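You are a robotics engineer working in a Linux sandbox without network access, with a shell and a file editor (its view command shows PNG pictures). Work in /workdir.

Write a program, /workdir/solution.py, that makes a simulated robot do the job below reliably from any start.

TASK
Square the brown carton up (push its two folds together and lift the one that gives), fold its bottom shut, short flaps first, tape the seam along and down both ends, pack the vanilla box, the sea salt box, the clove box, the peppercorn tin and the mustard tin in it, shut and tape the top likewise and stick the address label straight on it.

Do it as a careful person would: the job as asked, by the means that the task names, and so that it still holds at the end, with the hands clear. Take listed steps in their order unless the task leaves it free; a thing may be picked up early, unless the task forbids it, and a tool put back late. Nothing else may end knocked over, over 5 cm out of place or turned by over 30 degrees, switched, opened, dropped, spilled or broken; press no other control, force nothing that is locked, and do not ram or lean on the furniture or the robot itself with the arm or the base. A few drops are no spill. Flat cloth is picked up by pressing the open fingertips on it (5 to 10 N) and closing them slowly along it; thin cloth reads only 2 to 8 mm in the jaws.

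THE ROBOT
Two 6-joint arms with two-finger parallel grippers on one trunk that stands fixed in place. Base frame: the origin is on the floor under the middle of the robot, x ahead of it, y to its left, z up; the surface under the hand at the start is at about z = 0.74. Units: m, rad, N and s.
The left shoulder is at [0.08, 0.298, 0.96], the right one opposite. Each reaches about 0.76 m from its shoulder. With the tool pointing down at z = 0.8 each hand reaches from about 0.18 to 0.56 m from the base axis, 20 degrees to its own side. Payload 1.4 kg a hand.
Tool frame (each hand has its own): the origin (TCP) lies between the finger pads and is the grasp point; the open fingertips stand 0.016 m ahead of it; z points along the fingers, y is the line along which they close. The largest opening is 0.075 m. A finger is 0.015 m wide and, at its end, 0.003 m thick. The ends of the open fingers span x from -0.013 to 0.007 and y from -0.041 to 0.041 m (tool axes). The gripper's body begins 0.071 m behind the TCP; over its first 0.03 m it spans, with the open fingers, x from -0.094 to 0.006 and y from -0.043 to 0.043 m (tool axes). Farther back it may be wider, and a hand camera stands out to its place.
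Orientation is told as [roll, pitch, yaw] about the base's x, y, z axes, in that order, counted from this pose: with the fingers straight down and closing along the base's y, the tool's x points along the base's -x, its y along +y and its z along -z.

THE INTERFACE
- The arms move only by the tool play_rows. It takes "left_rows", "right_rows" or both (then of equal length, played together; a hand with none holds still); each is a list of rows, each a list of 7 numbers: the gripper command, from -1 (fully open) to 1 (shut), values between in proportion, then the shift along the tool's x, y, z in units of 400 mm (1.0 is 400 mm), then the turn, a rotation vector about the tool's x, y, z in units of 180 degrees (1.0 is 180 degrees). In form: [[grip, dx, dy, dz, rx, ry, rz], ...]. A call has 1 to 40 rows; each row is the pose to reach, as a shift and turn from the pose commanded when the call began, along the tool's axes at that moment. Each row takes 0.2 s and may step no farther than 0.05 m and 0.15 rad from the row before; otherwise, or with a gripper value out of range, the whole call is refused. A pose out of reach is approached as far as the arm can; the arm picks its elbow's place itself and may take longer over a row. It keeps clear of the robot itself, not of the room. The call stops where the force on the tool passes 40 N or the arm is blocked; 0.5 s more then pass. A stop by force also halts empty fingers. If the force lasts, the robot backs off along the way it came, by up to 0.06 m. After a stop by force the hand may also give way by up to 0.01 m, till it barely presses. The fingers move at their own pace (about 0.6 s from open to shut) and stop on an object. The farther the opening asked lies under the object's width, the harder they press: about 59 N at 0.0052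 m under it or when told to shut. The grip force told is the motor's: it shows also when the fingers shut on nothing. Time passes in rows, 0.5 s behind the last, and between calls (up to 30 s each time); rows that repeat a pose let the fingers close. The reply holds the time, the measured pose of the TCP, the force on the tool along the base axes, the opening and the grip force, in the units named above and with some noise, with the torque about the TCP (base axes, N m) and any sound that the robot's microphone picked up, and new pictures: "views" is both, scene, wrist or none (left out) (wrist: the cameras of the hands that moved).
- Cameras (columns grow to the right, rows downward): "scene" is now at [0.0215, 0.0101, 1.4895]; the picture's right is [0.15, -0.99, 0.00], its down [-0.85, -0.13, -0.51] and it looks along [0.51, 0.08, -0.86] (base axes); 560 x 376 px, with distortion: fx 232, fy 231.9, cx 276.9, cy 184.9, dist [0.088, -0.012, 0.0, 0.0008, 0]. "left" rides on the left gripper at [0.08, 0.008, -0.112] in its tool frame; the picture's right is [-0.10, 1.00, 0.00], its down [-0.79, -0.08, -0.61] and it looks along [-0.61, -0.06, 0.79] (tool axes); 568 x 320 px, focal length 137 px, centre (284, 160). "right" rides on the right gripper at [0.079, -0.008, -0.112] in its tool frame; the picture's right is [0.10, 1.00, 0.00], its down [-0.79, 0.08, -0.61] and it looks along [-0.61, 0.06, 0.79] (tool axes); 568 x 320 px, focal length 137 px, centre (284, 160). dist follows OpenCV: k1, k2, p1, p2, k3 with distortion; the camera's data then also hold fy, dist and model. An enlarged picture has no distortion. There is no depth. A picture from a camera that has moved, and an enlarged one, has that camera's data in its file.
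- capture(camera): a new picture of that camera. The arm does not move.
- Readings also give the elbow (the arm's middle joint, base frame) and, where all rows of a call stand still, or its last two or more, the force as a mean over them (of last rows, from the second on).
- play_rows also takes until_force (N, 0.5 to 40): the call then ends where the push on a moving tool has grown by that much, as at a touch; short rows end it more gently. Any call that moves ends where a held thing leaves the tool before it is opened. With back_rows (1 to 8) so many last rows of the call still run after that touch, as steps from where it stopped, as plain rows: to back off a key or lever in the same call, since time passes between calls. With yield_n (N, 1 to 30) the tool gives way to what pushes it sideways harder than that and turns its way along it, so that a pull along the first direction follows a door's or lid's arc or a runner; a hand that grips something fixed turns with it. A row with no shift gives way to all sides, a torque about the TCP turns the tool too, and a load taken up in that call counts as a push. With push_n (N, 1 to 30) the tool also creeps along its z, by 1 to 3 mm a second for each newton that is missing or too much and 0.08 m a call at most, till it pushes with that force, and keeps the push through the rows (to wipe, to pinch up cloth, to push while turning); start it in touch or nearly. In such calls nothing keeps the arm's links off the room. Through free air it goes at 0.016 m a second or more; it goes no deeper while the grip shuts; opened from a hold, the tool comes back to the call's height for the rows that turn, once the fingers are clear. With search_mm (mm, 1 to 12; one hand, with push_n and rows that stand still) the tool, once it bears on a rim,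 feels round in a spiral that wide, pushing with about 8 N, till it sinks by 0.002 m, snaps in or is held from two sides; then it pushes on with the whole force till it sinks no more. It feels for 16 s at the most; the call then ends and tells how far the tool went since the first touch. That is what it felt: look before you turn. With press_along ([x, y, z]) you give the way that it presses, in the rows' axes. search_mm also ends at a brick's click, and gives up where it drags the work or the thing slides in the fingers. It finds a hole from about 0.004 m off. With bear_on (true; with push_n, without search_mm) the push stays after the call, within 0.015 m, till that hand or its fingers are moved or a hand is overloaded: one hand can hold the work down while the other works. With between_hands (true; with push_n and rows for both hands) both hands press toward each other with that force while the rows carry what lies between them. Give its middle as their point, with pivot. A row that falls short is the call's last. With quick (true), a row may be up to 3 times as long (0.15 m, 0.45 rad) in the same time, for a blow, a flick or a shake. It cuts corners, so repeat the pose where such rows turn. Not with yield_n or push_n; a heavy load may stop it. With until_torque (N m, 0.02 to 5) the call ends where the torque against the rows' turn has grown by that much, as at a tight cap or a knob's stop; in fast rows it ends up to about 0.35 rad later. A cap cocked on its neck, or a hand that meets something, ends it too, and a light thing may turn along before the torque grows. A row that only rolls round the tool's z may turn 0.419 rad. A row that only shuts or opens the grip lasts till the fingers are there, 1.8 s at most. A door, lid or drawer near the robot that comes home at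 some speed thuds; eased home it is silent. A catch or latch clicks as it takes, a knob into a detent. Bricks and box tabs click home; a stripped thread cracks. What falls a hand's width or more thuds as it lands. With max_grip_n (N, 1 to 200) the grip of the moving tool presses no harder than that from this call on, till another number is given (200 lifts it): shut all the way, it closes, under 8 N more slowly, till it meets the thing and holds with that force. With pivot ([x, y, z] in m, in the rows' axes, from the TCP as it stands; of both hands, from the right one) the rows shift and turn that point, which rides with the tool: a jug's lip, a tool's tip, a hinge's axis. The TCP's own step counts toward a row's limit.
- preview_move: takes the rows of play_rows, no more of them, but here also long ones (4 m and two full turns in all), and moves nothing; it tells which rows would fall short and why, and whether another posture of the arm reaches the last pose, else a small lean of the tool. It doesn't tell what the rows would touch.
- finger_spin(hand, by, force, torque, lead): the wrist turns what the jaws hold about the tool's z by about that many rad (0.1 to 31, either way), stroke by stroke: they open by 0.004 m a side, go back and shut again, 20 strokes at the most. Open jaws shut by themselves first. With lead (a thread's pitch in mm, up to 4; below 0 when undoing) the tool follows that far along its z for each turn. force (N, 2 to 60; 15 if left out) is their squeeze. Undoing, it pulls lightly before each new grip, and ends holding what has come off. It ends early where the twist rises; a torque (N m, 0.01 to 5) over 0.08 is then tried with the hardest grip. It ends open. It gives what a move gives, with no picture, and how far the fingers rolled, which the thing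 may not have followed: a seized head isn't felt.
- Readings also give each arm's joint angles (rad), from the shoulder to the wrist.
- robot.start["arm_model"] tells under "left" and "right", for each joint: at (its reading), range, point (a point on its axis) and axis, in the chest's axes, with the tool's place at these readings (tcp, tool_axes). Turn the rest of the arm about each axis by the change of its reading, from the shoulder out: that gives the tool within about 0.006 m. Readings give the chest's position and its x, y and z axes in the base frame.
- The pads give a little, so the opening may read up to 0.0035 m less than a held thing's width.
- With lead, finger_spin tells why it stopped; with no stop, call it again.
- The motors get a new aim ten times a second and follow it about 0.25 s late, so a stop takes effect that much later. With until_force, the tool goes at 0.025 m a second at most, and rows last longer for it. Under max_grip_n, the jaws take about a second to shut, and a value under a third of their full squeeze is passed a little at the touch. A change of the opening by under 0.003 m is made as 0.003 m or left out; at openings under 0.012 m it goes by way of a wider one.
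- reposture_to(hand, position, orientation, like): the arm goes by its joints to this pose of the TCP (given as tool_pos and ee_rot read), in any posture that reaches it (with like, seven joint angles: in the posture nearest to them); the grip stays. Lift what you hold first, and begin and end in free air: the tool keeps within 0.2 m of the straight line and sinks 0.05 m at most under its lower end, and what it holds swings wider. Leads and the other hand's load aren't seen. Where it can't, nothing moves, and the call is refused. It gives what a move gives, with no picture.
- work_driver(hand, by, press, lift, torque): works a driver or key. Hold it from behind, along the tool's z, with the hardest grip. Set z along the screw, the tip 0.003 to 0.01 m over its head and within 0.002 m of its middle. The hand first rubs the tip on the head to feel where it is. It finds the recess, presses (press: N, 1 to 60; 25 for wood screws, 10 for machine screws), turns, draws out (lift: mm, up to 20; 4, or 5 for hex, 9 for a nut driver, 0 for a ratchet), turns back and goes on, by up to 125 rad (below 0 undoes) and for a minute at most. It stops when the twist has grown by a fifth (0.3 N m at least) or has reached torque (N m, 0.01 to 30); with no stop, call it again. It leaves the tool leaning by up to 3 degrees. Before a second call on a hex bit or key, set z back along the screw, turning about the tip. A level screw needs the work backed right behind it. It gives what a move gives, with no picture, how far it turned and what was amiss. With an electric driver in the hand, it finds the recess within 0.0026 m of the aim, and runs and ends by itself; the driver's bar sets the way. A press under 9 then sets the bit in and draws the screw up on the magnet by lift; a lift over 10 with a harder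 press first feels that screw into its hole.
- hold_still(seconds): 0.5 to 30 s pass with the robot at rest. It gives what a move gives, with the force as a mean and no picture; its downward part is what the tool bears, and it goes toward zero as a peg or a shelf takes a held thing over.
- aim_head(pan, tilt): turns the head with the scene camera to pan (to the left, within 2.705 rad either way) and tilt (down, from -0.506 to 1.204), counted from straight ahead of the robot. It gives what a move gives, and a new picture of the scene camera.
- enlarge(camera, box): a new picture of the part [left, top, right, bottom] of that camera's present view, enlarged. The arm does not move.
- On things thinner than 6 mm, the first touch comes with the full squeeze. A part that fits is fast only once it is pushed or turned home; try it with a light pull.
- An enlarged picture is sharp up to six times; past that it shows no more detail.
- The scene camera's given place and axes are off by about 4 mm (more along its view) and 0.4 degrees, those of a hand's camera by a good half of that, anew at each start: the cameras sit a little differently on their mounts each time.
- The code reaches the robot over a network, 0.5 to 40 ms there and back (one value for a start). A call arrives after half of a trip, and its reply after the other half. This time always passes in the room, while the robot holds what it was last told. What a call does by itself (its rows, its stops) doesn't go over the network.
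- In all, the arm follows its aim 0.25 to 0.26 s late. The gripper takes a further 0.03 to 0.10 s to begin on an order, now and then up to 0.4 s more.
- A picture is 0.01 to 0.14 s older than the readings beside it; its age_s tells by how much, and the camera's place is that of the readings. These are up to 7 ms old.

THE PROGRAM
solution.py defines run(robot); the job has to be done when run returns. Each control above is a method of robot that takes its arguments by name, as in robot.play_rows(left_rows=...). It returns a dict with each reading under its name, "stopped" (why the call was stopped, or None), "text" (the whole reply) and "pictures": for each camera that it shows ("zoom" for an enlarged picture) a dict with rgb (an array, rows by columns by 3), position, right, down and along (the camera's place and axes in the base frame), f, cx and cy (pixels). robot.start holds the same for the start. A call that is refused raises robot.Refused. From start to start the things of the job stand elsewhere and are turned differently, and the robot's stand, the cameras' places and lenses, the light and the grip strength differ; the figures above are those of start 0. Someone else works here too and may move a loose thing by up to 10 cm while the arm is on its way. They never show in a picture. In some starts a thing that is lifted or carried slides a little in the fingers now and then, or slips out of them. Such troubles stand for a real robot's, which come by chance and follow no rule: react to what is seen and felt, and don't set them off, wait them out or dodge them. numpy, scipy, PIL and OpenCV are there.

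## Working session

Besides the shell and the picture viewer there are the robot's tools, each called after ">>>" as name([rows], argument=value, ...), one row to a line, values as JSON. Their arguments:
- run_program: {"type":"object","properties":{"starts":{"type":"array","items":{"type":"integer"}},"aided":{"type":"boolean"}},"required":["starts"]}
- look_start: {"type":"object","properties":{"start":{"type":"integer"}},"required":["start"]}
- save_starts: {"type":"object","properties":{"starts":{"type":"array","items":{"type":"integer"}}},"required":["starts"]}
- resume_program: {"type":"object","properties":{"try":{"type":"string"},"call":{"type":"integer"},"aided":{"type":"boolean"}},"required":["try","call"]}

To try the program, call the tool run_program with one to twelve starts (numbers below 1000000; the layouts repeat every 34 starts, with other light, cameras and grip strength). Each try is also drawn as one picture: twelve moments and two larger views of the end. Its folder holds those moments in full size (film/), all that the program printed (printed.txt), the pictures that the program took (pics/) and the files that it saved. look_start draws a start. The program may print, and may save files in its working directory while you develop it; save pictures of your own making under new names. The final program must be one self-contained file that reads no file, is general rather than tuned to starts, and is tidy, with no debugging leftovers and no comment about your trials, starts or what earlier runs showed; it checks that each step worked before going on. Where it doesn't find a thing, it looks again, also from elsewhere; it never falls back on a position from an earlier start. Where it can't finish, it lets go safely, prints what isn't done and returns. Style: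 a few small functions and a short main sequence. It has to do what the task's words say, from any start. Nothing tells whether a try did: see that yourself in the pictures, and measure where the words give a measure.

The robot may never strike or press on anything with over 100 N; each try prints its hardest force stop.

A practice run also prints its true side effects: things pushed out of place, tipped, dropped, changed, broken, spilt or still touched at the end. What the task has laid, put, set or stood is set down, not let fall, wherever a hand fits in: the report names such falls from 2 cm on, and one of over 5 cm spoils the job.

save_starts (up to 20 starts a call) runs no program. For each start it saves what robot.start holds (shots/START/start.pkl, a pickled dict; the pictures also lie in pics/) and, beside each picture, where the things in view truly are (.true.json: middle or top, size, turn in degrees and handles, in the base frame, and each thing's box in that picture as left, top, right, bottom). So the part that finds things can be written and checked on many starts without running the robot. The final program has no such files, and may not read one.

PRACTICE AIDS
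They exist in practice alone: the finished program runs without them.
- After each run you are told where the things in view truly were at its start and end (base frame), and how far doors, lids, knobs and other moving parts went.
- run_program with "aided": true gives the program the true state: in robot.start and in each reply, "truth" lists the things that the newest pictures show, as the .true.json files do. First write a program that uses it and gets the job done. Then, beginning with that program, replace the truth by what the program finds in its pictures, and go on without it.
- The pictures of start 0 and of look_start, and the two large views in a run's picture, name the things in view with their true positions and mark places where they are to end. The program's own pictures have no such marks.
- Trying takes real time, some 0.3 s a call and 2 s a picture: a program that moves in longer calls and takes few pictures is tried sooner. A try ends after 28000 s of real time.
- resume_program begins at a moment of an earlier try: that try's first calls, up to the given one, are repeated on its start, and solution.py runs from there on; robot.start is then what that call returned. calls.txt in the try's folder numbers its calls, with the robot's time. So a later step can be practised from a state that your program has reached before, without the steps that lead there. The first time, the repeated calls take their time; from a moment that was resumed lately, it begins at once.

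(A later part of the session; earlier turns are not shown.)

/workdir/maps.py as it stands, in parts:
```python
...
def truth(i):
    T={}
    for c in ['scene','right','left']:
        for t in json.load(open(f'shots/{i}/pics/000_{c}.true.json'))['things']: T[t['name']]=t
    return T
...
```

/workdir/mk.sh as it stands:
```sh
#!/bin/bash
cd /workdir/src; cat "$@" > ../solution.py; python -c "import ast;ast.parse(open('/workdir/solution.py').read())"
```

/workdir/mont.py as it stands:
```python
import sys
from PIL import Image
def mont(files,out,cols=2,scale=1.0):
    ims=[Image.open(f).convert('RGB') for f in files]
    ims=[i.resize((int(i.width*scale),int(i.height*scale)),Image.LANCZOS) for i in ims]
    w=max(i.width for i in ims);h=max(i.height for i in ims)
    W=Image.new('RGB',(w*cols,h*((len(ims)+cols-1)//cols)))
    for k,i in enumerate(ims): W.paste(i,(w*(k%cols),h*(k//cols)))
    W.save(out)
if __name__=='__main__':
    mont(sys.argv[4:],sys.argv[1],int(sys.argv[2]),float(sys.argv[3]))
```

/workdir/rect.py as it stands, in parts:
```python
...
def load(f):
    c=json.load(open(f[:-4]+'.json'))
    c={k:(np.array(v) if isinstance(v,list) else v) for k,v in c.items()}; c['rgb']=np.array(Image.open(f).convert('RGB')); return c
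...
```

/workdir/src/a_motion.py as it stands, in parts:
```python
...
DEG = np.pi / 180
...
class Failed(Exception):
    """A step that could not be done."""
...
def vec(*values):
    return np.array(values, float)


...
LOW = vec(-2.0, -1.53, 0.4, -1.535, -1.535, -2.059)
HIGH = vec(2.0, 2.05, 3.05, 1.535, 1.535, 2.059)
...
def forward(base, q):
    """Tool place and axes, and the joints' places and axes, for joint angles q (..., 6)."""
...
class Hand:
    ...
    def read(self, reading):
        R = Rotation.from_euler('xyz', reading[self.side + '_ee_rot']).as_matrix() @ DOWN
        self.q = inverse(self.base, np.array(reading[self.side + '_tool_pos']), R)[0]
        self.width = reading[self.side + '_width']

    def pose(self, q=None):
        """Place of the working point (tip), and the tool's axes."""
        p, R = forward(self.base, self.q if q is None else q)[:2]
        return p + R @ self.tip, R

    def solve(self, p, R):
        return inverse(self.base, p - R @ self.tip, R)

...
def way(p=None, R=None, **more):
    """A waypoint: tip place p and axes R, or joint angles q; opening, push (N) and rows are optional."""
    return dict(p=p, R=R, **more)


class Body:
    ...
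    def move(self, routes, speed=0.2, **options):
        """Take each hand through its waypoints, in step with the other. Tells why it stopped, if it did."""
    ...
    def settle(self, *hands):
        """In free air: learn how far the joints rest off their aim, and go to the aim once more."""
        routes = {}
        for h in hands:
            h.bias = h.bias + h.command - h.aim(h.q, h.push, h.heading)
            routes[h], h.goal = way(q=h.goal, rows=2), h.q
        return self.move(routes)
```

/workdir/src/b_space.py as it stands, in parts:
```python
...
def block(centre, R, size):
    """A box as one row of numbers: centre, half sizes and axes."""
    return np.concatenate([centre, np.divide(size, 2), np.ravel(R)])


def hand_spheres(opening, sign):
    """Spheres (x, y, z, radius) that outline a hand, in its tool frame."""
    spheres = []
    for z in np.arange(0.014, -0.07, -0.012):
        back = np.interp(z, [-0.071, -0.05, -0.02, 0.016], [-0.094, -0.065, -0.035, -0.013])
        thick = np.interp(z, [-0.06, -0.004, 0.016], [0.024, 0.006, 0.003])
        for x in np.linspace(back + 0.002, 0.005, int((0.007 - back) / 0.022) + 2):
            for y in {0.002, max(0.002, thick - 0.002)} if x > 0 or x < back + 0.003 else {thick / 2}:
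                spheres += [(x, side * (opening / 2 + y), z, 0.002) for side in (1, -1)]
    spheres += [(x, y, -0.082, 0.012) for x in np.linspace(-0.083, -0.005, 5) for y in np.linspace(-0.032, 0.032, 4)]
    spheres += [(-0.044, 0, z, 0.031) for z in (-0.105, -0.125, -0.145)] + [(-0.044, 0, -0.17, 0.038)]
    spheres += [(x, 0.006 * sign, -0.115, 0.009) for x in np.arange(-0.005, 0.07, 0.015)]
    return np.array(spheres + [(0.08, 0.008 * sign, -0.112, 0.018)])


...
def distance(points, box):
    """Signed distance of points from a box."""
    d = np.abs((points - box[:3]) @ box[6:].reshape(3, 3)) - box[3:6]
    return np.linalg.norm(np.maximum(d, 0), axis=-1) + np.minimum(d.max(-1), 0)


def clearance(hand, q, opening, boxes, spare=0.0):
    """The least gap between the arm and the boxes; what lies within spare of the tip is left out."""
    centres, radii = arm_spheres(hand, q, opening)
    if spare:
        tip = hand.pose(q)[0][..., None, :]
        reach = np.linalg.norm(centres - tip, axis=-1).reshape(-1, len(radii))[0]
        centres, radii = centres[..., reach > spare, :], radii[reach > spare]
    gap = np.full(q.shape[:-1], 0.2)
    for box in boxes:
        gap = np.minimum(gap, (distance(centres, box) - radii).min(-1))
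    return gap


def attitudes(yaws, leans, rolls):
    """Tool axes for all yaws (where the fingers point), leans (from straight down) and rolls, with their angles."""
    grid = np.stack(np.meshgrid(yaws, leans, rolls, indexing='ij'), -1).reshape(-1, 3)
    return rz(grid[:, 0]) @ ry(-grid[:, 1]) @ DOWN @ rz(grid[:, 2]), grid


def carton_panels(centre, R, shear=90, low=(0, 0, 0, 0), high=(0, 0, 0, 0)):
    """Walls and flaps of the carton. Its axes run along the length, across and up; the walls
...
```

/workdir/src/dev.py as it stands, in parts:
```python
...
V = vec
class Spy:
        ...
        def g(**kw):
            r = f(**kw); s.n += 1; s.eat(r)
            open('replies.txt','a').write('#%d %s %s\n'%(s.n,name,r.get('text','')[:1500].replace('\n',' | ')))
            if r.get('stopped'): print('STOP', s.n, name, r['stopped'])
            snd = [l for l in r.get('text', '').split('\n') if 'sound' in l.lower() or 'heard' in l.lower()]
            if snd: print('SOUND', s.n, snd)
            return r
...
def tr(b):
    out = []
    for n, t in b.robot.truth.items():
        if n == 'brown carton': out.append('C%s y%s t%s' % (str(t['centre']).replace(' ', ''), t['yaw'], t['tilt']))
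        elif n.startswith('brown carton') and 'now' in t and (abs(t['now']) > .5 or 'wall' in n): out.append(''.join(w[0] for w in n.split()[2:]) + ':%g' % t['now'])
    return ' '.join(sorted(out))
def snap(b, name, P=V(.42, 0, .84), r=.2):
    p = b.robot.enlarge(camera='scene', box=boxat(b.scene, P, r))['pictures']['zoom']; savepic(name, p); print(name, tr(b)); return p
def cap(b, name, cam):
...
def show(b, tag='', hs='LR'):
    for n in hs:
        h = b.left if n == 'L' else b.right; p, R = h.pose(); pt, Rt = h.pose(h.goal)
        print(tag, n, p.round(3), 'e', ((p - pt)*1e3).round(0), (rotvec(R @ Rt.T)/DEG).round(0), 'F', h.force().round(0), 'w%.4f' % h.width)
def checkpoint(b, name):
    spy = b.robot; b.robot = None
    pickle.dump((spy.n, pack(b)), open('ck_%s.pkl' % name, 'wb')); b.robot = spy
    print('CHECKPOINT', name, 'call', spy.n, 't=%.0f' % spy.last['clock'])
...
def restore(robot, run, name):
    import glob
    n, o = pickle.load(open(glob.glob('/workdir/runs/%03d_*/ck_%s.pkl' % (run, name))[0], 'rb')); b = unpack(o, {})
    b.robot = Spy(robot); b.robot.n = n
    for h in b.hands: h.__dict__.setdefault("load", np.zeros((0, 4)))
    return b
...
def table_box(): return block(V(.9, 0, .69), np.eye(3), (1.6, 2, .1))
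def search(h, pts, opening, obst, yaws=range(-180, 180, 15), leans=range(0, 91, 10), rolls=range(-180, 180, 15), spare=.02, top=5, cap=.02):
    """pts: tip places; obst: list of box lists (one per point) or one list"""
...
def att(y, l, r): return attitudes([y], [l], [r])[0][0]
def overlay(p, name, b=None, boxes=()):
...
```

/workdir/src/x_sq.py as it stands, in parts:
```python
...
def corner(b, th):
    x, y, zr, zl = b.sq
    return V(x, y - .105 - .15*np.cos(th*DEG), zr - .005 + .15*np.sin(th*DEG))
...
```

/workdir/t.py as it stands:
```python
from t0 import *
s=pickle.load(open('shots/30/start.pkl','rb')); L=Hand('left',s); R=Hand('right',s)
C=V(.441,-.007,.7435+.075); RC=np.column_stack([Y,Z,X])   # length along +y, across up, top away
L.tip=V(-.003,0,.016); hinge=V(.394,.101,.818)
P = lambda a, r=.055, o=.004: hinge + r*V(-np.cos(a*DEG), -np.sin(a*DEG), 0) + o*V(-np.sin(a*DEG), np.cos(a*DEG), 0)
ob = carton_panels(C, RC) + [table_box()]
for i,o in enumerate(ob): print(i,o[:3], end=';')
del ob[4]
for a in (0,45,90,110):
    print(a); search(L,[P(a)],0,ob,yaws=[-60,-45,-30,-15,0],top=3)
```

```bash
cd /workdir; cat > src/e6.py <<'EOF'
def run(robot):
    b = restore(robot, 18, 'sq'); L, R = b.hands
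    def over(ths, F=4):
        b.move({R: [way(corner(b, t), push=F*V(0, .2 - np.cos(t*DEG), -np.sin(t*DEG))) for t in ths]}); print(ths[-1], tr(b)); show(b, hs='R')
    over([90], 7)
    b.move({L: [way(push=(0, 0, 0)), way(L.pose()[0] + V(0, .06, .06))]}); print(tr(b))
    C = V(.441, -.006, .7435 + .075); RC = np.column_stack([Y, Z, X])
    L.tip = V(-.003, 0, .016); hinge = V(.394, .101, .818)
    P = lambda a, r=.055, o=.004: hinge + r*V(-np.cos(a*DEG), -np.sin(a*DEG), 0) + o*V(-np.sin(a*DEG), np.cos(a*DEG), 0)
    A = lambda a: att(np.interp(a, [0, 45], [-25, 0]), np.interp(a, [0, 90], [72, 80]), 100)
    Wp = lambda a, **k: way(P(a, **k), A(a))
    ob = carton_panels(C, RC) + [table_box()]; del ob[4]
    print([clearance(L, L.solve(P(a), A(a))[0], 0, ob).round(3) for a in (0, 20, 45, 90, 110)])
    b.move({L: [way(P(0, o=.09) + V(0, 0, .03), A(0)), Wp(0, o=.025)]}); b.settle(L)
    overlay(snap(b, 'a0', V(.4, 0, .83)), 'a0', b, ob)
    for a0, a1 in ((0, 45), (45, 90), (90, 110)):
        b.move({L: [Wp(a) for a in np.linspace(a0, a1, 6)]}, .08); show(b, hs='L'); print(tr(b))
    checkpoint(b, 'f1')
    snap(b, 'a1', V(.4, 0, .83))
    b.move({L: [Wp(a) for a in np.linspace(110, 0, 12)] + [Wp(0, o=.03)]}, .08); print('released', tr(b))
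    b.move({L: [Wp(a) for a in np.linspace(0, 90, 12)]}, .08); print(tr(b))
    b.robot.hold_still(seconds=30); b.robot.hold_still(seconds=30)
    b.move({L: [Wp(a) for a in np.linspace(90, 0, 12)] + [Wp(0, o=.03)]}, .08); print('released after 60 s', tr(b))
    b.move({L: [Wp(a) for a in np.linspace(0, 100, 12)]}, .08); print(tr(b))
    b.move({R: [way(push=(0, 0, 0)), way(R.pose()[0] + V(0, -.01, .02)), way(R.pose()[0] + V(0, -.04, .04))]}, .03); print('R off', tr(b))
    b.move({L: [Wp(a) for a in np.linspace(100, 0, 12)] + [Wp(0, o=.03)]}, .08); print('released', tr(b))
    snap(b, 'a2', V(.4, 0, .83))
EOF
./mk.sh a_motion.py b_space.py dev.py x_sq.py e6.py
```

```text
(no output)
```

>>> resume_program(try="018_start30", call=18, aided=true)

```text
start 30: the program crashed; ended at 33 s after 2 calls; force stops 0; side effects: pc carton right is still touched; pc carton back is still touched; picture: runs/020_start30/film.png
truly, at the start (base frame, m): brown carton middle [0.441, -0.007, 0.742], turned -90.0 degrees; vanilla box middle [0.63, 0.241, 0.753], turned 88.0 degrees; brown carton inside top [0.396, -0.007, 0.818], turned -90.0 degrees; sea salt box middle [0.624, 0.038, 0.76], turned -25.0 degrees; clove box middle [0.67, -0.112, 0.758], turned -67.0 degrees; peppercorn tin middle [0.475, 0.169, 0.76], turned 166.0 degrees; mustard tin middle [0.38, 0.342, 0.76], turned 124.0 degrees; address label middle [0.6, -0.375, 0.815], turned -90.0 degrees; brown carton back bottom flap middle [0.352, -0.157, 0.751], turned to 0.0 degrees (shut 90.0, open 0.0); brown carton back wall middle [0.441, -0.157, 0.751], turned to 178.0 degrees (shut 90.0, open 0.0); brown carton back top flap middle [0.529, -0.157, 0.751], turned to 0.0 degrees (shut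 90.0, open 0.0); brown carton front bottom flap middle [0.352, -0.007, 0.742], turned to 0.0 degrees (shut 90.0, open 0.0); brown carton left bottom flap middle [0.356, 0.023, 0.748], turned to 0.0 degrees (shut 90.0, open 0.0); brown carton left wall middle [0.441, 0.023, 0.748], turned to 2.0 degrees (shut 90.0, open 0.0); brown carton left top flap middle [0.526, 0.023, 0.748], turned to 0.0 degrees (shut 90.0, open 0.0); label feeder middle [0.626, -0.375, 0.777], turned -90.0 degrees
truly, at the end (base frame, m): brown carton middle [0.44, -0.006, 0.742], turned -90.0 degrees; vanilla box middle [0.63, 0.241, 0.753], turned 88.0 degrees; brown carton inside top [0.396, -0.006, 0.818], turned -90.0 degrees; clove box middle [0.67, -0.112, 0.758], turned -67.0 degrees; peppercorn tin middle [0.466, 0.419, 0.76], turned 167.0 degrees; mustard tin middle [0.38, 0.342, 0.76], turned 124.0 degrees; address label middle [0.6, -0.375, 0.815], turned -90.0 degrees; brown carton left wall middle [0.441, 0.101, 0.819], turned to 90.2 degrees (shut 90.0, open 0.0); brown carton right wall middle [0.44, -0.113, 0.819], turned to 90.2 degrees (shut 90.0, open 0.0); brown carton left bottom flap middle [0.356, 0.102, 0.819], turned to 0.0 degrees (shut 90.0, open 0.0); brown carton left top flap middle [0.526, 0.1, 0.819], turned to 0.0 degrees (shut 90.0, open 0.0); brown carton right top flap middle [0.525, -0.114, 0.818], turned to -0.0 degrees (shut 90.0, open 0.0); brown carton right bottom flap middle [0.355, -0.112, 0.818], turned to -0.0 degrees (shut 90.0, open 0.0); brown carton back wall middle [0.44, -0.006, 0.895], turned to 89.8 degrees (shut 90.0, open 0.0); brown carton back top flap middle [0.529, -0.006, 0.895], turned to 0.0 degrees (shut 90.0, open 0.0);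 brown carton back bottom flap middle [0.352, -0.005, 0.895], turned to 0.0 degrees (shut 90.0, open 0.0)
truly, parts that move: brown carton back bottom flap turns from 90 (shut) to 0 (open) degrees: 0 at the start, 0 to 0 on the way, 0 at the end; brown carton back wall turns from 90 (shut) to 0 (open) degrees: 178 at the start, 88.6 to 178 on the way, 89.8 at the end; brown carton back top flap turns from 90 (shut) to 0 (open) degrees: 0 at the start, 0 to 0 on the way, 0 at the end; brown carton front bottom flap turns from 90 (shut) to 0 (open) degrees: 0 at the start, 0 to 0.2 on the way, 0.2 at the end; brown carton left bottom flap turns from 90 (shut) to 0 (open) degrees: 0 at the start, 0 to 0 on the way, 0 at the end; brown carton left wall turns from 90 (shut) to 0 (open) degrees: 2 at the start, 2 to 91.4 on the way, 90.2 at the end; brown carton left top flap turns from 90 (shut) to 0 (open) degrees: 0 at the start, 0 to 0 on the way, 0 at the end; brown carton right wall turns from 90 (shut) to 0 (open) degrees: 91.4 at the start, 90.2 to 91.4 on the way, 90.2 at the end
90 C[0.441,-0.006,0.743] y-90.0 t1 bw:89.1 lw:90.9 rw:90.9
 R [ 0.44  -0.109  0.897] e [-1.  3.  2.] [ 0. -0.  0.] F [-0. -0. -6.] w0.0095
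C[0.44,-0.006,0.742] y-90.0 t0 bw:89.8 lw:90.2 rw:90.2
[np.float64(0.048), np.float64(0.047), np.float64(0.043), np.float64(0.02), np.float64(0.016)]
Traceback (most recent call last):
  File "solution.py", line 471, in run
    b.move({L: [way(P(0, o=.09) + V(0, 0, .03), A(0)), Wp(0, o=.025)]}); b.settle(L)
    ~~~~~~^^^^^^^^^^^^^^^^^^^^^^^^^^^^^^^^^^^^^^^^^^^^^^^^^^^^^^^^^^^^^
  File "solution.py", line 190, in move
    states[h] += self.steps(h, states[h][-1], points[h], count)
                 ~~~~~~~~~~^^^^^^^^^^^^^^^^^^^^^^^^^^^^^^^^^^^^
  File "solution.py", line 165, in steps
    raise Failed('the %s hand cannot reach %s' % (hand.side, p1.round(3)))
<run_path>.Failed: the left hand cannot reach [0.339 0.191 0.848]
```

```bash
cd /workdir; cat >> src/b_space.py <<'EOF'


def route(hand, target, boxes, opening):
    """Joint angles to pass through on a free way to the target."""
    def gap(a, b):
        count = int(np.abs(b - a).max() / 0.04) + 2
        return clearance(hand, np.linspace(a, b, count), opening, boxes).min()

    start = hand.goal
    wanted = min(0.025, gap(start, start) - 0.003, gap(target, target) - 0.003)
    if gap(start, target) > wanted:
        return [target]
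    chance = np.random.default_rng(0)
    trees = [[(start, [start])], [(target, [target])]]
    for attempt in range(600):
        own, other = trees[attempt % 2], trees[1 - attempt % 2]
        q, trail = own[chance.integers(len(own))]
        via = np.clip(q + chance.normal(size=6) * vec(0.3, 0.3, 0.3, 0.4, 0.4, 0.4), LOW + 0.1, HIGH - 0.1)
        if gap(via, via) > wanted + 0.01 and gap(q, via) > wanted:
            own.append((via, trail + [via]))
            near, rest = min(other, key=lambda node: np.abs(node[0] - via).sum())
            if gap(via, near) > wanted:
                path = own[-1][1] + rest[::-1]
                path = path[::-1] if attempt % 2 else path
                short = path[:1]
                while len(path) > 1:
                    skip = max(i for i in range(1, len(path)) if i == 1 or gap(path[0], path[i]) > wanted)
                    path = path[skip:]
                    short.append(path[0])
                return short[1:]
    raise Failed('the %s hand finds no free way' % hand.side)


def arm_boxes(hand):
    """A few boxes round an arm, for the other arm to keep away from."""
    p, R, joints, _ = forward(hand.base, hand.goal)
    boxes = [block(p + R @ vec(-0.044, 0, -0.125), R, (0.11, 0.1, 0.17)), block(p + R @ vec(-0.015, 0, -0.015), R, (0.05, hand.opening + 0.03, 0.06)),
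             block(p + R @ vec(0.04, 0, -0.112), R, (0.11, 0.04, 0.04))]
    boxes += [block(s[:3] @ R.T + p, R, 2 * s[3] * np.ones(3)) for s in hand.load]
    return boxes + [block(joints[2] + t * (joints[3] - joints[2]), np.eye(3), (0.08, 0.08, 0.08)) for t in np.linspace(0, 1, 4)]


TRUNK = block(vec(0, 0, 1.0), np.eye(3), (0.22, 0.3, 1.2))


def travel(body, hand, p, R, boxes, opening=None, speed=0.25):
    """Bring a hand to a pose through free air."""
    target, margin = hand.solve(np.asarray(p, float), R)
    if margin < 0:
        raise Failed('the %s hand cannot reach %s' % (hand.side, np.round(p, 3)))
    opening = hand.opening if opening is None else opening
    other = body.hands[hand is body.left]
    path = route(hand, target, list(boxes) + arm_boxes(other) + [TRUNK], max(opening, hand.opening))
    return body.move({hand: [way(q=q, opening=opening) for q in path]}, speed)
EOF
cat > dry.py <<'EOF'
"""dry.py START | RUN:NAME  -- runs solution.py on an ideal robot without contact"""
import sys,pickle,os,glob,runpy,numpy as np,json
from scipy.spatial.transform import Rotation as Rot
from maps import truth
os.makedirs('/workdir/dry',exist_ok=True)
i=int(sys.argv[1]); st=pickle.load(open('/workdir/shots/%d/start.pkl'%i,'rb')); st['truth']=list(truth(i).values())
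G=runpy.run_path('/workdir/solution.py'); os.chdir('/workdir/dry')
D=np.diag([-1.,1,-1])
class Fake:
    class Refused(Exception): pass
    def __init__(s): s.start=st; s.st=dict(st); s.t=0
    def sync(s,b):
        for h in b.hands:
            p,R=G['forward'](h.base,h.command)[:2]; s.put(h.side,p,R)
    def put(s,side,p,R): s.st[side+'_tool_pos']=p.tolist(); s.st[side+'_ee_rot']=Rot.from_matrix(R@D).as_euler('xyz').tolist()
    def reply(s,**k): s.st['clock']=s.t; return dict(s.st,stopped=None,text='',**k)
    def play_rows(s,left_rows=None,right_rows=None,**k):
        for side,rows in (('left',left_rows),('right',right_rows)):
            if rows is None: continue
            r=np.array(rows); assert 0<len(r)<=40 and np.abs(r).max()<=1,r
            z=np.vstack([np.zeros(7),r]); assert (np.linalg.norm(np.diff(z[:,1:4],axis=0),axis=1)*.4).max()<.05
            Q=Rot.from_rotvec(z[:,4:]*np.pi); assert (Q[:-1].inv()*Q[1:]).magnitude().max()<.15
            p=np.array(s.st[side+'_tool_pos']); R=Rot.from_euler('xyz',s.st[side+'_ee_rot']).as_matrix()@D
            s.put(side,p+R@r[-1,1:4]*.4,R@Q[-1].as_matrix()); w=(1-r[-1,0])/2*.075; s.st[side+'_width']=w if w>.001 else float(os.environ.get('W',0))
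        s.t+=len(r)*.2+.5; return s.reply()
    def hold_still(s,seconds): return s.reply()
    def capture(s,camera): return s.reply()
    def aim_head(s,**k): return s.reply()
    def enlarge(s,camera,box): return s.reply(pictures={'zoom':st['pictures'][camera]})
f=Fake(); g=G['run'].__globals__
if 'restore' in g:
    old=g['restore']
    def new(robot,*a):
        b=old(robot,*a); f.sync(b); return b
    g['restore']=new
    if not os.environ.get('V'):
        g['tr']=lambda b:''; g['show']=lambda *a,**k:None
G['run'](f); print('DRY OK t=%.0f'%f.t)
EOF
sed -i 's/    b.move({L: \[way(P(0, o=.09) + V(0, 0, .03), A(0)), Wp(0, o=.025)\]}); b.settle(L)/    travel(b, L, P(0, o=.025), A(0), carton_panels(C, RC) + [table_box()]); b.settle(L)/' src/e6.py; ./mk.sh a_motion.py b_space.py dev.py x_sq.py e6.py; python dry.py 30 2>&1 | tail -5
```

```text
    travel(b, L, P(0, o=.025), A(0), carton_panels(C, RC) + [table_box()]); b.settle(L)
    ~~~~~~^^^^^^^^^^^^^^^^^^^^^^^^^^^^^^^^^^^^^^^^^^^^^^^^^^^^^^^^^^^^^^^^
  File "/workdir/solution.py", line 366, in travel
    raise Failed('the %s hand cannot reach %s' % (hand.side, np.round(p, 3)))
<run_path>.Failed: the left hand cannot reach [0.339 0.126 0.818]
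```

```bash
cd /workdir; cat >> src/dev.py <<'EOF'
def follow(h, pts, opening, obst, yaws=range(-180, 180, 15), leans=range(0, 91, 10), rolls=range(-180, 180, 15), spare=.02, cap=.02, smooth=.5, pr=True):
    Rs, g = attitudes(yaws, leans, rolls); pts = np.array(pts, float)
    if not isinstance(obst[0], list): obst = [obst]*len(pts)
    layers = []
    for p, ob in zip(pts, obst):
        q, m = h.solve(p, Rs); ok = np.flatnonzero(m > .08); c = clearance(h, q[ok], opening, ob, spare)
        s = -np.minimum(c, cap)*100 - 2*np.minimum(m[ok], .4) + 10*(c < .005); o = np.argsort(s)[:600]
        layers.append((ok[o], q[ok[o]], s[o], c[o], m[ok[o]]))
    tot = layers[0][2]; back = []
    for a, c in zip(layers, layers[1:]):
        d = tot[:, None] + smooth*10*((a[1][:, None] - c[1][None])**2).sum(-1); back.append(d.argmin(0)); tot = d.min(0) + c[2]
    idx = [int(tot.argmin())]
    for k in back[::-1]: idx.insert(0, int(k[idx[0]]))
    for i, l in zip(idx, layers):
        if pr: print('  att', g[l[0][i]], 'clear %.3f margin %.2f' % (l[3][i], l[4][i]), l[1][i].round(1))
    return [Rs[l[0][i]] for i, l in zip(idx, layers)]
EOF
cat src/a_motion.py src/b_space.py src/dev.py > t0.py; sed -i '/^for a in/,$d; s/^for i,o in.*//' t.py; echo "follow(L,[P(0,o=.025)]+[P(a) for a in (0,30,60,90,110)],0,ob,yaws=range(-60,31,10),leans=range(30,91,5))" >> t.py; python t.py
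```

```text
  att [  0  70 105] clear 0.051 margin 0.32 [-1.1  0.7  2.7 -1.1 -1.   1.2]
  att [  0  70 105] clear 0.046 margin 0.40 [-1.2  0.6  2.6 -1.  -1.   1.2]
  att [  0  75 105] clear 0.042 margin 0.42 [-1.2  0.8  2.5 -1.1 -1.1  1.3]
  att [  0  75 105] clear 0.032 margin 0.45 [-1.2  0.8  2.4 -1.1 -1.1  1.3]
  att [ 10  80 105] clear 0.020 margin 0.29 [-1.1  0.9  2.2 -1.  -1.2  1.3]
  att [ 10  80 105] clear 0.017 margin 0.33 [-1.1  0.9  2.2 -1.  -1.2  1.4]
```

```bash
cd /workdir; sed -i 's/    A = lambda a: .*/    A = lambda a: att(np.interp(a, [45, 90], [0, 8]), np.interp(a, [0, 90], [70, 80]), 105)/' src/e6.py; ./mk.sh a_motion.py b_space.py dev.py x_sq.py e6.py; python dry.py 30 2>&1 | tail -3
```

```text
released 
a2 
DRY OK t=35
```

>>> resume_program(try="018_start30", call=18, aided=true)

```text
start 30: the program ran to its end; ended at 128 s after 18 calls; force stops 0; side effects: pc carton back bottom is still touched; picture: runs/021_start30/film.png
truly, at the start (base frame, m): brown carton middle [0.441, -0.007, 0.742], turned -90.0 degrees; vanilla box middle [0.63, 0.241, 0.753], turned 88.0 degrees; brown carton inside top [0.396, -0.007, 0.818], turned -90.0 degrees; sea salt box middle [0.624, 0.038, 0.76], turned -25.0 degrees; clove box middle [0.67, -0.112, 0.758], turned -67.0 degrees; peppercorn tin middle [0.475, 0.169, 0.76], turned 166.0 degrees; mustard tin middle [0.38, 0.342, 0.76], turned 124.0 degrees; address label middle [0.6, -0.375, 0.815], turned -90.0 degrees; brown carton back bottom flap middle [0.352, -0.157, 0.751], turned to 0.0 degrees (shut 90.0, open 0.0); brown carton back wall middle [0.441, -0.157, 0.751], turned to 178.0 degrees (shut 90.0, open 0.0); brown carton back top flap middle [0.529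, -0.157, 0.751], turned to 0.0 degrees (shut 90.0, open 0.0); brown carton front bottom flap middle [0.352, -0.007, 0.742], turned to 0.0 degrees (shut 90.0, open 0.0); brown carton left bottom flap middle [0.356, 0.023, 0.748], turned to 0.0 degrees (shut 90.0, open 0.0); brown carton left wall middle [0.441, 0.023, 0.748], turned to 2.0 degrees (shut 90.0, open 0.0); brown carton left top flap middle [0.526, 0.023, 0.748], turned to 0.0 degrees (shut 90.0, open 0.0); label feeder middle [0.626, -0.375, 0.777], turned -90.0 degrees
truly, at the end (base frame, m): brown carton middle [0.396, -0.131, 0.789], turned -104.0 degrees; vanilla box middle [0.63, 0.241, 0.753], turned 88.0 degrees; brown carton inside top [0.353, -0.094, 0.858], turned -104.0 degrees; sea salt box middle [0.624, 0.038, 0.76], turned -25.0 degrees; clove box middle [0.67, -0.112, 0.758], turned -67.0 degrees; peppercorn tin middle [0.466, 0.419, 0.76], turned 167.0 degrees; mustard tin middle [0.38, 0.342, 0.76], turned 124.0 degrees; address label middle [0.6, -0.375, 0.815], turned -90.0 degrees; brown carton right top flap middle [0.466, -0.178, 0.866], turned to 0.1 degrees (shut 90.0, open 0.0); brown carton right wall middle [0.384, -0.159, 0.86], turned to 135.0 degrees (shut 90.0, open 0.0); brown carton back bottom flap middle [0.335, 0.022, 0.844], turned to 7.5 degrees (shut 90.0, open 0.0); brown carton left bottom flap middle [0.351, 0.053, 0.777], turned to -3.4 degrees (shut 90.0, open 0.0); brown carton back wall middle [0.421, 0.004, 0.856], turned to 45.0 degrees (shut 90.0, open 0.0); brown carton left wall middle [0.433, 0.033, 0.785], turned to 135.0 degrees (shut 90.0, open 0.0); brown carton front top flap middle [0.482, -0.15, 0.796], turned to 0.8 degrees (shut 90.0,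 open 0.0); brown carton right bottom flap middle [0.301, -0.141, 0.853], turned to 0.1 degrees (shut 90.0, open 0.0)
truly, parts that move: brown carton back bottom flap turns from 90 (shut) to 0 (open) degrees: 0 at the start, 0 to 14.9 on the way, 7.5 at the end; brown carton back wall turns from 90 (shut) to 0 (open) degrees: 178 at the start, 45 to 178 on the way, 45 at the end; brown carton back top flap turns from 90 (shut) to 0 (open) degrees: 0 at the start, 0 to 0.1 on the way, 0.1 at the end; brown carton front bottom flap turns from 90 (shut) to 0 (open) degrees: 0 at the start, 0 to 0.9 on the way, 0.8 at the end; brown carton left bottom flap turns from 90 (shut) to 0 (open) degrees: 0 at the start, -8.5 to 0 on the way, -3.4 at the end; brown carton left wall turns from 90 (shut) to 0 (open) degrees: 2 at the start, 2 to 135 on the way, 135 at the end; brown carton left top flap turns from 90 (shut) to 0 (open) degrees: 0 at the start, 0 to 0.5 on the way, 0.5 at the end; brown carton right wall turns from 90 (shut) to 0 (open) degrees: 91.4 at the start, 90.2 to 135 on the way, 135 at the end
90 C[0.441,-0.006,0.743] y-90.0 t1 bw:89.1 lw:90.9 rw:90.9
 R [ 0.44  -0.109  0.897] e [-1.  3.  2.] [ 0. -0.  0.] F [-0. -0. -6.] w0.0095
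C[0.44,-0.006,0.742] y-90.0 t0 bw:89.8 lw:90.2 rw:90.2
[np.float64(0.046), np.float64(0.045), np.float64(0.042), np.float64(0.02), np.float64(0.017)]
a0 C[0.415,-0.047,0.748] y-81.0 t3 bbf:14.3 bw:45 lbf:-8.1 lw:135 rw:135
 L [0.384 0.05  0.865] e [ 32. -15.  47.] [-12.  -3.   5.] F [-16.  -6.  10.] w0.0000
C[0.429,-0.084,0.744] y-79.0 t1 bbf:14.9 bw:45 lbf:-8.5 lw:135 rw:135
 L [0.42  0.021 0.866] e [ 30. -25.  48.] [-13.   0.   2.] F [ 4. -9. 24.] w0.0000
C[0.476,-0.113,0.744] y-74.0 t1 bbf:14.8 bw:45 lbf:-8.4 lw:135 rw:135
 L [0.437 0.019 0.866] e [ 28. -28.  48.] [-14.  -0.   3.] F [ 6. -8. 25.] w0.0000
C[0.493,-0.115,0.743] y-73.0 t1 bbf:14.2 bw:45 lbf:-8 lw:135 rw:135
CHECKPOINT f1 call 26 t=47
a1 C[0.493,-0.115,0.743] y-73.0 t1 bbf:14.2 bw:45 lbf:-8 lw:135 rw:135
released C[0.422,-0.102,0.792] y-86.0 t28 bbf:6.3 bw:45 fbf:0.9 lbf:-2.5 lw:135 rw:135
C[0.49,-0.136,0.742] y-80.0 t0 bbf:7.6 bw:45 fbf:0.9 lbf:-3.5 lw:135 rw:135
released after 60 s C[0.401,-0.119,0.778] y-98.0 t20 bbf:7.2 bw:45 fbf:0.8 lbf:-3.2 lw:135 rw:135
C[0.489,-0.161,0.742] y-90.0 t0 bbf:7.7 bw:45 fbf:0.8 lbf:-3.5 lw:135 rw:135
R off C[0.489,-0.161,0.742] y-90.0 t0 bbf:7.7 bw:45 fbf:0.8 lbf:-3.5 lw:135 rw:135
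released C[0.396,-0.131,0.789] y-104.0 t20 bbf:7.5 bw:45 lbf:-3.4 lw:135 rw:135
a2 C[0.396,-0.131,0.789] y-104.0 t20 bbf:7.5 bw:45 ftf:0.8 lbf:-3.4 lw:135 rw:135
```

```bash
cd /workdir/runs/021*; ls film | head -20; python ../../mont.py /workdir/pics/m.png 2 0.9 a0.png film/*01*.png
```

```text
00_29s.png
01_41s.png
02_41s.png
03_47s.png
04_54s.png
05_85s.png
06_85s.png
07_115s.png
08_122s.png
09_128s.png
10_128s.png
11_128s.png
```

View /workdir/pics/m.png

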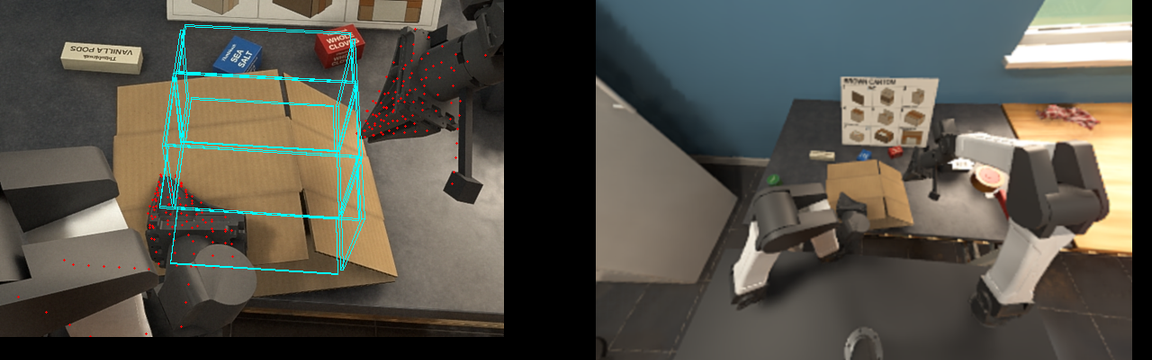

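```bash
cd /workdir; cut -c1-330 runs/021*/replies.txt | head -5; cat > t.py <<'EOF'
from t0 import *
class F: start={'clock':0}; Refused=0
b=restore(F,18,'sq'); L,R=b.hands
p,Rr=L.pose(L.goal); L.goal=L.solve(p+V(0,.06,.06),Rr)[0]
C = V(.441, -.006, .7435 + .075); RC = np.column_stack([Y, Z, X]); L.tip=V(-.003,0,.016)
ob=carton_panels(C, RC) + [table_box()]
t=L.solve(V(.339,.126,.818),att(0,70,105))[0]
path=[L.goal]+route(L,t,ob+arm_boxes(R)+[TRUNK],0)
for a,c in zip(path,path[1:]):
    qs=np.linspace(a,c,5); print(qs.round(2)); print(L.pose(qs)[0], clearance(L,qs,0,ob))
EOF
python t.py
```

```text
#19 play_rows clock: 31.8 | left_tool_pos: [0.4413, 0.1082, 0.7585] | left_ee_rot: [-0.599, -0.216, 0.145] | left_wrist_force: [0.6, 2.5, 1.5] | left_torque: [0.01, 0.03, -0.05] | left_width: 0.0 | left_finger_force: 44.7 | left_joint angles: [0.25, 0.723, 0.0, 1.934, 0.045, 1.101, 0.435] | left_elbow: [0.249, 0.2517, 1.1579] | 
#20 play_rows clock: 33.4 | left_tool_pos: [0.4398, 0.1721, 0.8144] | left_ee_rot: [-0.588, -0.204, 0.15] | left_wrist_force: [2.2, -1.0, -3.3] | left_torque: [0.01, -0.04, 0.03] | left_width: 0.0 | left_finger_force: 44.4 | left_joint angles: [0.091, 0.553, 0.0, 1.925, 0.314, 1.049, 0.272] | left_elbow: [0.2181, 0.2861, 1.185] 
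#21 play_rows clock: 40.6 | left_tool_pos: [0.3592, 0.099, 0.8622] | left_ee_rot: [1.337, -0.037, -1.583] | left_wrist_force: [1.9, 1.8, 10.0] | left_torque: [-0.36, 1.11, -0.07] | left_width: 0.0 | left_finger_force: 44.2 | left_joint angles: [1.056, 0.574, 0.0, 2.618, -1.183, 2.562, -1.161] | left_elbow: [0.1399, 0.158, 1.1821
#22 play_rows clock: 41.4 | left_tool_pos: [0.3586, 0.0997, 0.8616] | left_ee_rot: [1.334, -0.037, -1.58] | left_wrist_force: [2.4, 2.9, 12.3] | left_torque: [-0.45, 1.06, -0.17] | left_width: 0.0 | left_finger_force: 44.3 | left_joint angles: [1.056, 0.571, 0.0, 2.618, -1.173, 2.564, -1.152] | left_elbow: [0.1399, 0.158, 1.1821
#23 enlarge 3.46 times; it has an f, cx and cy of its own
[[-0.1   0.54  1.93  0.31  0.52 -0.27]
 [-0.17  0.38  1.84  0.27  0.39 -0.25]
 [-0.24  0.22  1.75  0.24  0.26 -0.23]
 [-0.31  0.06  1.66  0.21  0.12 -0.21]
 [-0.39 -0.11  1.57  0.18 -0.01 -0.19]]
[[0.4478 0.1615 0.8052]
 [0.5023 0.1448 0.8902]
 [0.5339 0.1265 0.9982]
 [0.5357 0.1133 1.1216]
 [0.5045 0.113  1.2499]] [0.0552 0.0388 0.0991 0.1845 0.2   ]
[[-0.39 -0.11  1.57  0.18 -0.01 -0.19]
 [-0.57  0.08  1.86 -0.15 -0.26  0.16]
 [-0.75  0.27  2.15 -0.47 -0.51  0.51]
 [-0.93  0.46  2.44 -0.79 -0.76  0.87]
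 [-1.12  0.65  2.73 -1.12 -1.01  1.22]]
[[0.5045 0.113  1.2499]
 [0.531  0.0619 1.0945]
 [0.4919 0.0419 0.9531]
 [0.4165 0.0664 0.8551]
 [0.339  0.126  0.818 ]] [ 0.2     0.133   0.0368 -0.013   0.0026]
```

```bash
cd /workdir; python mont.py pics/m.png 2 1.0 shots/30/pics/000_scene.png shots/30/pics/000_left.png shots/0/pics/000_scene.png shots/0/pics/000_right.png; cat rect.py
```

```text
import json,numpy as np,cv2
from PIL import Image
import sys
sys.path.insert(0,'/workdir')
from lib0 import project,V
def load(f):
    c=json.load(open(f[:-4]+'.json'))
    c={k:(np.array(v) if isinstance(v,list) else v) for k,v in c.items()}; c['rgb']=np.array(Image.open(f).convert('RGB')); return c
def rect(c,o,u,v,ru,rv_,res=0.0005,grid=0.01):
    a=np.arange(ru[0],ru[1],res);b=np.arange(rv_[1],rv_[0],-res)
    P=o+a[None,:,None]*u+b[:,None,None]*v
    m=project(c,P).astype(np.float32)-0.5
    im=cv2.remap(c['rgb'],m[...,0],m[...,1],cv2.INTER_CUBIC)
    if grid:
        for k in range(int(np.ceil(ru[0]/grid)),int(ru[1]/grid)+1):
            for l in range(int(np.ceil(rv_[0]/grid)),int(rv_[1]/grid)+1):
                x=int(round((k*grid-ru[0])/res));y=int(round((rv_[1]-l*grid)/res))
                cv2.circle(im,(x,y),2 if k%5==0 and l%5==0 else 0,(0,255,0) if (k,l)!=(0,0) else (0,0,255),-1)
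    return im
```

View /workdir/pics/m.png

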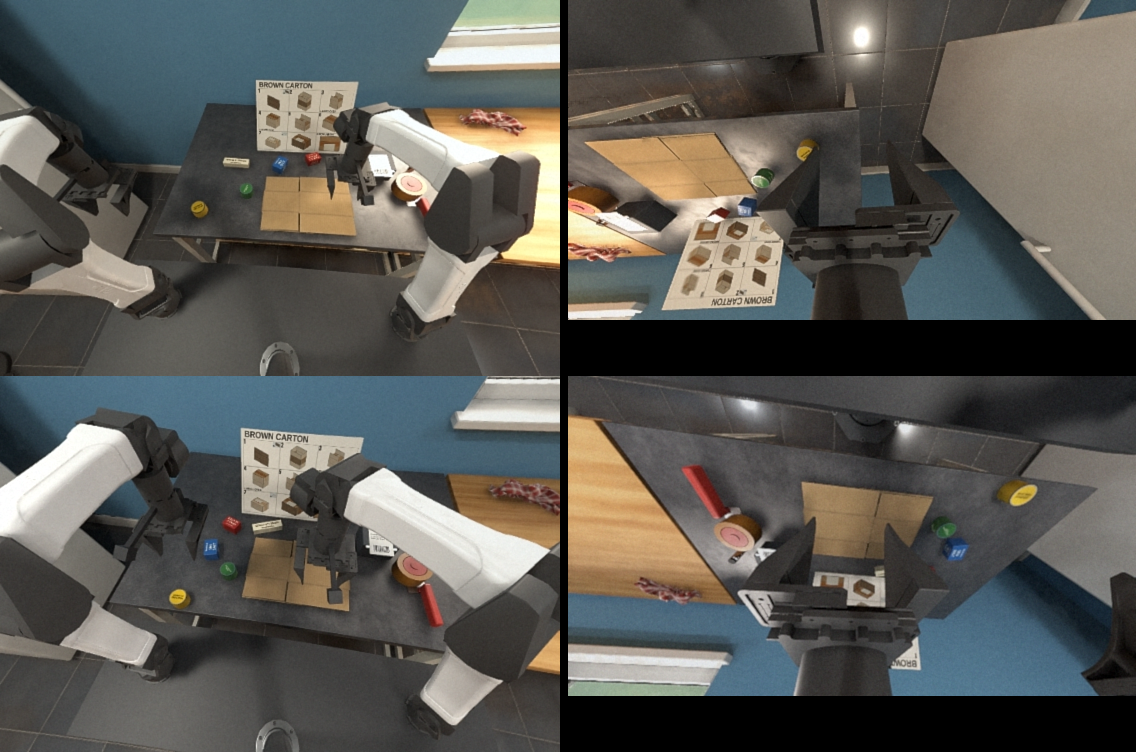

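```bash
cd /workdir; cat > t.py <<'EOF'
from t0 import *
from rect import load
def ray(c,u):
    if c.get('dist') is not None:
        x,y=cv2.undistortPoints(np.array([[u]],float),np.array([[c['f'],0,c['cx']],[0,c['fy'],c['cy']],[0,0,1]]),np.array(c['dist']))[0,0]
    else: x,y=(u[0]-c['cx'])/c['f'],(u[1]-c['cy'])/c['f']
    return c['along']+x*c['right']+y*c['down']
s=load('shots/30/pics/000_scene.png'); l=load('shots/30/pics/000_left.png'); r=load('shots/0/pics/000_right.png')
for z in (.8,.85,.87,.89,.91):
    f=lambda c,u:(c['position']+ray(c,u)*(z-c['position'][2])/ray(c,u)[2])[:2].round(3)
    print(z,f(s,(280,267)),f(s,(280,358)),f(l,(248,53)),f(l,(100,63)),f(r,(284,32)),f(r,(500,66)))
print(l['position'],r['position'])
EOF
python t.py
```

```text
0.8 [0.173 0.005] [-0.037 -0.007] [0.168 0.421] [0.157 0.162] [ 0.16 -0.06] [0.162 0.359]
0.85 [0.162 0.005] [-0.032 -0.006] [0.169 0.431] [0.16  0.215] [ 0.164 -0.059] [0.166 0.294]
0.87 [0.158 0.005] [-0.03  -0.006] [0.17  0.435] [0.162 0.237] [ 0.166 -0.059] [0.168 0.268]
0.89 [0.153 0.005] [-0.029 -0.005] [0.17  0.439] [0.163 0.258] [ 0.168 -0.059] [0.169 0.241]
0.91 [0.149 0.005] [-0.027 -0.005] [0.171 0.442] [0.164 0.279] [ 0.17  -0.059] [0.171 0.215]
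[0.1757 0.4785 1.0963] [ 0.1882 -0.0579  1.1181]
```

```bash
cd /workdir; python - <<'EOF'
s=open('src/b_space.py').read()
s=s.replace('''    gap = np.full(q.shape[:-1], 0.2)
    for box in boxes:
        gap = np.minimum(gap, (distance(centres, box) - radii).min(-1))
    return gap
''','''    return np.stack([(distance(centres, box) - radii).min(-1) for box in boxes], -1)
''').replace('def clearance(','def gaps(').replace('"""The least gap between the arm and the boxes;','"""The gap between the arm and each box;')
s=s.replace('''def attitudes(''','''def clearance(hand, q, opening, boxes, spare=0.0):
    return gaps(hand, q, opening, [DECK, *boxes], spare).min(-1)


def attitudes(''')
s=s.replace('''    def gap(a, b):
        count = int(np.abs(b - a).max() / 0.04) + 2
        return clearance(hand, np.linspace(a, b, count), opening, boxes).min()

    start = hand.goal
    wanted = min(0.025, gap(start, start) - 0.003, gap(target, target) - 0.003)
    if gap(start, target) > wanted:
''','''    def free(a, b):
        count = int(np.abs(b - a).max() / 0.04) + 2
        return (gaps(hand, np.linspace(a, b, count), opening, boxes) > wanted).all()

    start = hand.goal
    wanted = np.minimum(0.025, gaps(hand, np.array([start, target]), opening, boxes).min(0) - 0.002)
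    if free(start, target):
''').replace("gap(via, via) > wanted + 0.01 and gap(q, via) > wanted","free(via, via) and free(q, via)").replace("gap(via, near) > wanted","free(via, near)").replace("gap(path[0], path[i]) > wanted","free(path[0], path[i])")
s=s.replace("TRUNK = block(vec(0, 0, 1.0), np.eye(3), (0.22, 0.3, 1.2))\n\n\n","").replace("[TRUNK]","[DECK]")
s=s.replace('''def hand_spheres(''','''DECK = block(vec(0, 0, 0.7), np.eye(3), (0.34, 0.9, 0.39))


def hand_spheres(''')
open('src/b_space.py','w').write(s)
EOF
cat > src/e6.py <<'EOF'
def run(robot):
    b = restore(robot, 18, 'sq'); L, R = b.hands
    def over(ths, F=4):
        b.move({R: [way(corner(b, t), push=F*V(0, .2 - np.cos(t*DEG), -np.sin(t*DEG))) for t in ths]}); print(ths[-1], tr(b))
    over([90], 6)
    b.move({L: [way(push=(0, 0, 0)), way(L.pose()[0] + V(0, .06, .06))]}); print(tr(b))
    C = V(.441, -.006, .7435 + .075); RC = np.column_stack([Y, Z, X])
    L.tip = V(-.003, 0, .016); hinge = V(.39, .03, .897)
    P = lambda a, r=.055, o=.004: hinge + r*V(-np.cos(a*DEG), 0, -np.sin(a*DEG)) + o*V(-np.sin(a*DEG), 0, np.cos(a*DEG))
    ob = carton_panels(C, RC) + [table_box()]; del ob[7]
    A = search(L, [P(a) for a in (0, 30, 60)], 0, ob, top=1)
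    Wp = lambda a, **k: way(P(a, **k), A)
    travel(b, L, P(0, o=.04), A, carton_panels(C, RC) + [table_box()]); b.settle(L)
    b.move({L: [Wp(a) for a in np.linspace(0, 60, 8)]}, .08); show(b, hs='L'); print(tr(b))
    b.move({L: [Wp(a) for a in np.linspace(60, 0, 8)] + [Wp(0, o=.03)]}, .08); print('released', tr(b))
    b.move({L: [Wp(a) for a in np.linspace(0, 60, 8)]}, .08); print(tr(b))
    b.robot.hold_still(seconds=30); b.robot.hold_still(seconds=30)
    b.move({L: [Wp(a) for a in np.linspace(60, 0, 8)] + [Wp(0, o=.03)]}, .08); print('released after 60 s', tr(b))
    b.move({R: [way(push=(0, 0, 0)), way(R.pose()[0] + V(0, -.01, .02)), way(R.pose()[0] + V(0, -.06, .04))]}, .03); print('R off', tr(b))
    snap(b, 'a2', V(.4, 0, .83))
    b.robot.hold_still(seconds=30); print(tr(b))
EOF
./mk.sh a_motion.py b_space.py dev.py x_sq.py e6.py; python dry.py 30 2>&1 | grep -v '^$' | tail -12
```

```text
90 
  att [-60  20  75] clear 0.024 margin 0.51 [-0.9  0.2  2.   0.7  0.1  1.5]
released 
released after 60 s 
R off 
a2 
DRY OK t=22
```

>>> resume_program(try="018_start30", call=18, aided=true)

```text
start 30: the program ran to its end; ended at 146 s after 13 calls; force stops 0; side effects: none; picture: runs/022_start30/film.png
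truly, at the start (base frame, m): brown carton middle [0.441, -0.007, 0.742], turned -90.0 degrees; vanilla box middle [0.63, 0.241, 0.753], turned 88.0 degrees; brown carton inside top [0.396, -0.007, 0.818], turned -90.0 degrees; sea salt box middle [0.624, 0.038, 0.76], turned -25.0 degrees; clove box middle [0.67, -0.112, 0.758], turned -67.0 degrees; peppercorn tin middle [0.475, 0.169, 0.76], turned 166.0 degrees; mustard tin middle [0.38, 0.342, 0.76], turned 124.0 degrees; address label middle [0.6, -0.375, 0.815], turned -90.0 degrees; brown carton back bottom flap middle [0.352, -0.157, 0.751], turned to 0.0 degrees (shut 90.0, open 0.0); brown carton back wall middle [0.441, -0.157, 0.751], turned to 178.0 degrees (shut 90.0, open 0.0); brown carton back top flap middle [0.529, -0.157, 0.751], turned to 0.0 degrees (shut 90.0, open 0.0); brown carton front bottom flap middle [0.352, -0.007, 0.742], turned to 0.0 degrees (shut 90.0, open 0.0); brown carton left bottom flap middle [0.356, 0.023, 0.748], turned to 0.0 degrees (shut 90.0, open 0.0); brown carton left wall middle [0.441, 0.023, 0.748], turned to 2.0 degrees (shut 90.0, open 0.0); brown carton left top flap middle [0.526, 0.023, 0.748], turned to 0.0 degrees (shut 90.0, open 0.0); label feeder middle [0.626, -0.375, 0.777], turned -90.0 degrees
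truly, at the end (base frame, m): brown carton middle [0.445, 0.027, 0.742], turned -94.0 degrees; vanilla box middle [0.63, 0.241, 0.753], turned 88.0 degrees; brown carton inside top [0.401, 0.03, 0.818], turned -94.0 degrees; clove box middle [0.67, -0.112, 0.758], turned -67.0 degrees; peppercorn tin middle [0.466, 0.419, 0.76], turned 167.0 degrees; mustard tin middle [0.38, 0.342, 0.76], turned 124.0 degrees; address label middle [0.6, -0.375, 0.815], turned -90.0 degrees; brown carton back bottom flap middle [0.359, -0.015, 0.868], turned to 30.9 degrees (shut 90.0, open 0.0); brown carton back wall middle [0.442, -0.02, 0.888], turned to 108.5 degrees (shut 90.0, open 0.0); brown carton left bottom flap middle [0.365, 0.115, 0.815], turned to 0.0 degrees (shut 90.0, open 0.0); brown carton right wall middle [0.437, -0.103, 0.814], turned to 71.5 degrees (shut 90.0, open 0.0); brown carton right top flap middle [0.522, -0.108, 0.814], turned to -0.0 degrees (shut 90.0, open 0.0); brown carton right bottom flap middle [0.352, -0.103, 0.812], turned to -7.5 degrees (shut 90.0, open 0.0); brown carton left wall middle [0.45, 0.11, 0.815], turned to 71.5 degrees (shut 90.0, open 0.0); brown carton back top flap middle [0.531, -0.026, 0.888], turned to 0.0 degrees (shut 90.0, open 0.0); brown carton front bottom flap middle [0.356, 0.033, 0.742], turned to 0.2 degrees (shut 90.0, open 0.0)
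truly, parts that move: brown carton back bottom flap turns from 90 (shut) to 0 (open) degrees: 0 at the start, 0 to 55.1 on the way, 30.9 at the end; brown carton back wall turns from 90 (shut) to 0 (open) degrees: 178 at the start, 88.6 to 178 on the way, 108.5 at the end; brown carton back top flap turns from 90 (shut) to 0 (open) degrees: 0 at the start, 0 to 0 on the way, 0 at the end; brown carton front bottom flap turns from 90 (shut) to 0 (open) degrees: 0 at the start, 0 to 0.2 on the way, 0.2 at the end; brown carton left bottom flap turns from 90 (shut) to 0 (open) degrees: 0 at the start, 0 to 0 on the way, 0 at the end; brown carton left wall turns from 90 (shut) to 0 (open) degrees: 2 at the start, 2 to 91.4 on the way, 71.5 at the end; brown carton left top flap turns from 90 (shut) to 0 (open) degrees: 0 at the start, 0 to 0 on the way, 0 at the end; brown carton right wall turns from 90 (shut) to 0 (open) degrees: 91.4 at the start, 71.5 to 91.4 on the way, 71.5 at the end
90 C[0.441,-0.006,0.743] y-90.0 t1 bw:88.9 lw:91.1 rw:91.1
C[0.44,-0.006,0.742] y-90.0 t0 bw:89.6 lw:90.4 rw:90.4
  att [-60  20  75] clear 0.024 margin 0.51 [-0.9  0.2  2.   0.7  0.1  1.5]
 L [0.354 0.031 0.859] e [-5.  1.  8.] [-0.  0.  0.] F [ 3. -2. -5.] w0.0000
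C[0.441,-0.006,0.742] y-91.0 t0 bbf:53.9 bw:89.8 lw:90.2 rw:90.2
released C[0.441,-0.006,0.742] y-91.0 t0 bbf:25.2 bw:89.7 lw:90.3 rw:90.3
C[0.443,-0.005,0.742] y-92.0 t0 bbf:55.1 bw:90.1 lw:89.9 rw:89.9
released after 60 s C[0.445,-0.005,0.742] y-92.0 t0 bbf:30.9 bw:90.6 lw:89.4 rw:89.4
R off C[0.445,0.027,0.742] y-94.0 t0 bbf:30.9 bw:108.5 lw:71.5 rbf:-7.5 rw:71.5
a2 C[0.445,0.027,0.742] y-94.0 t0 bbf:30.9 bw:108.5 lw:71.5 rbf:-7.5 rw:71.5
C[0.445,0.027,0.742] y-94.0 t0 bbf:30.9 bw:108.5 lw:71.5 rbf:-7.5 rw:71.5
```

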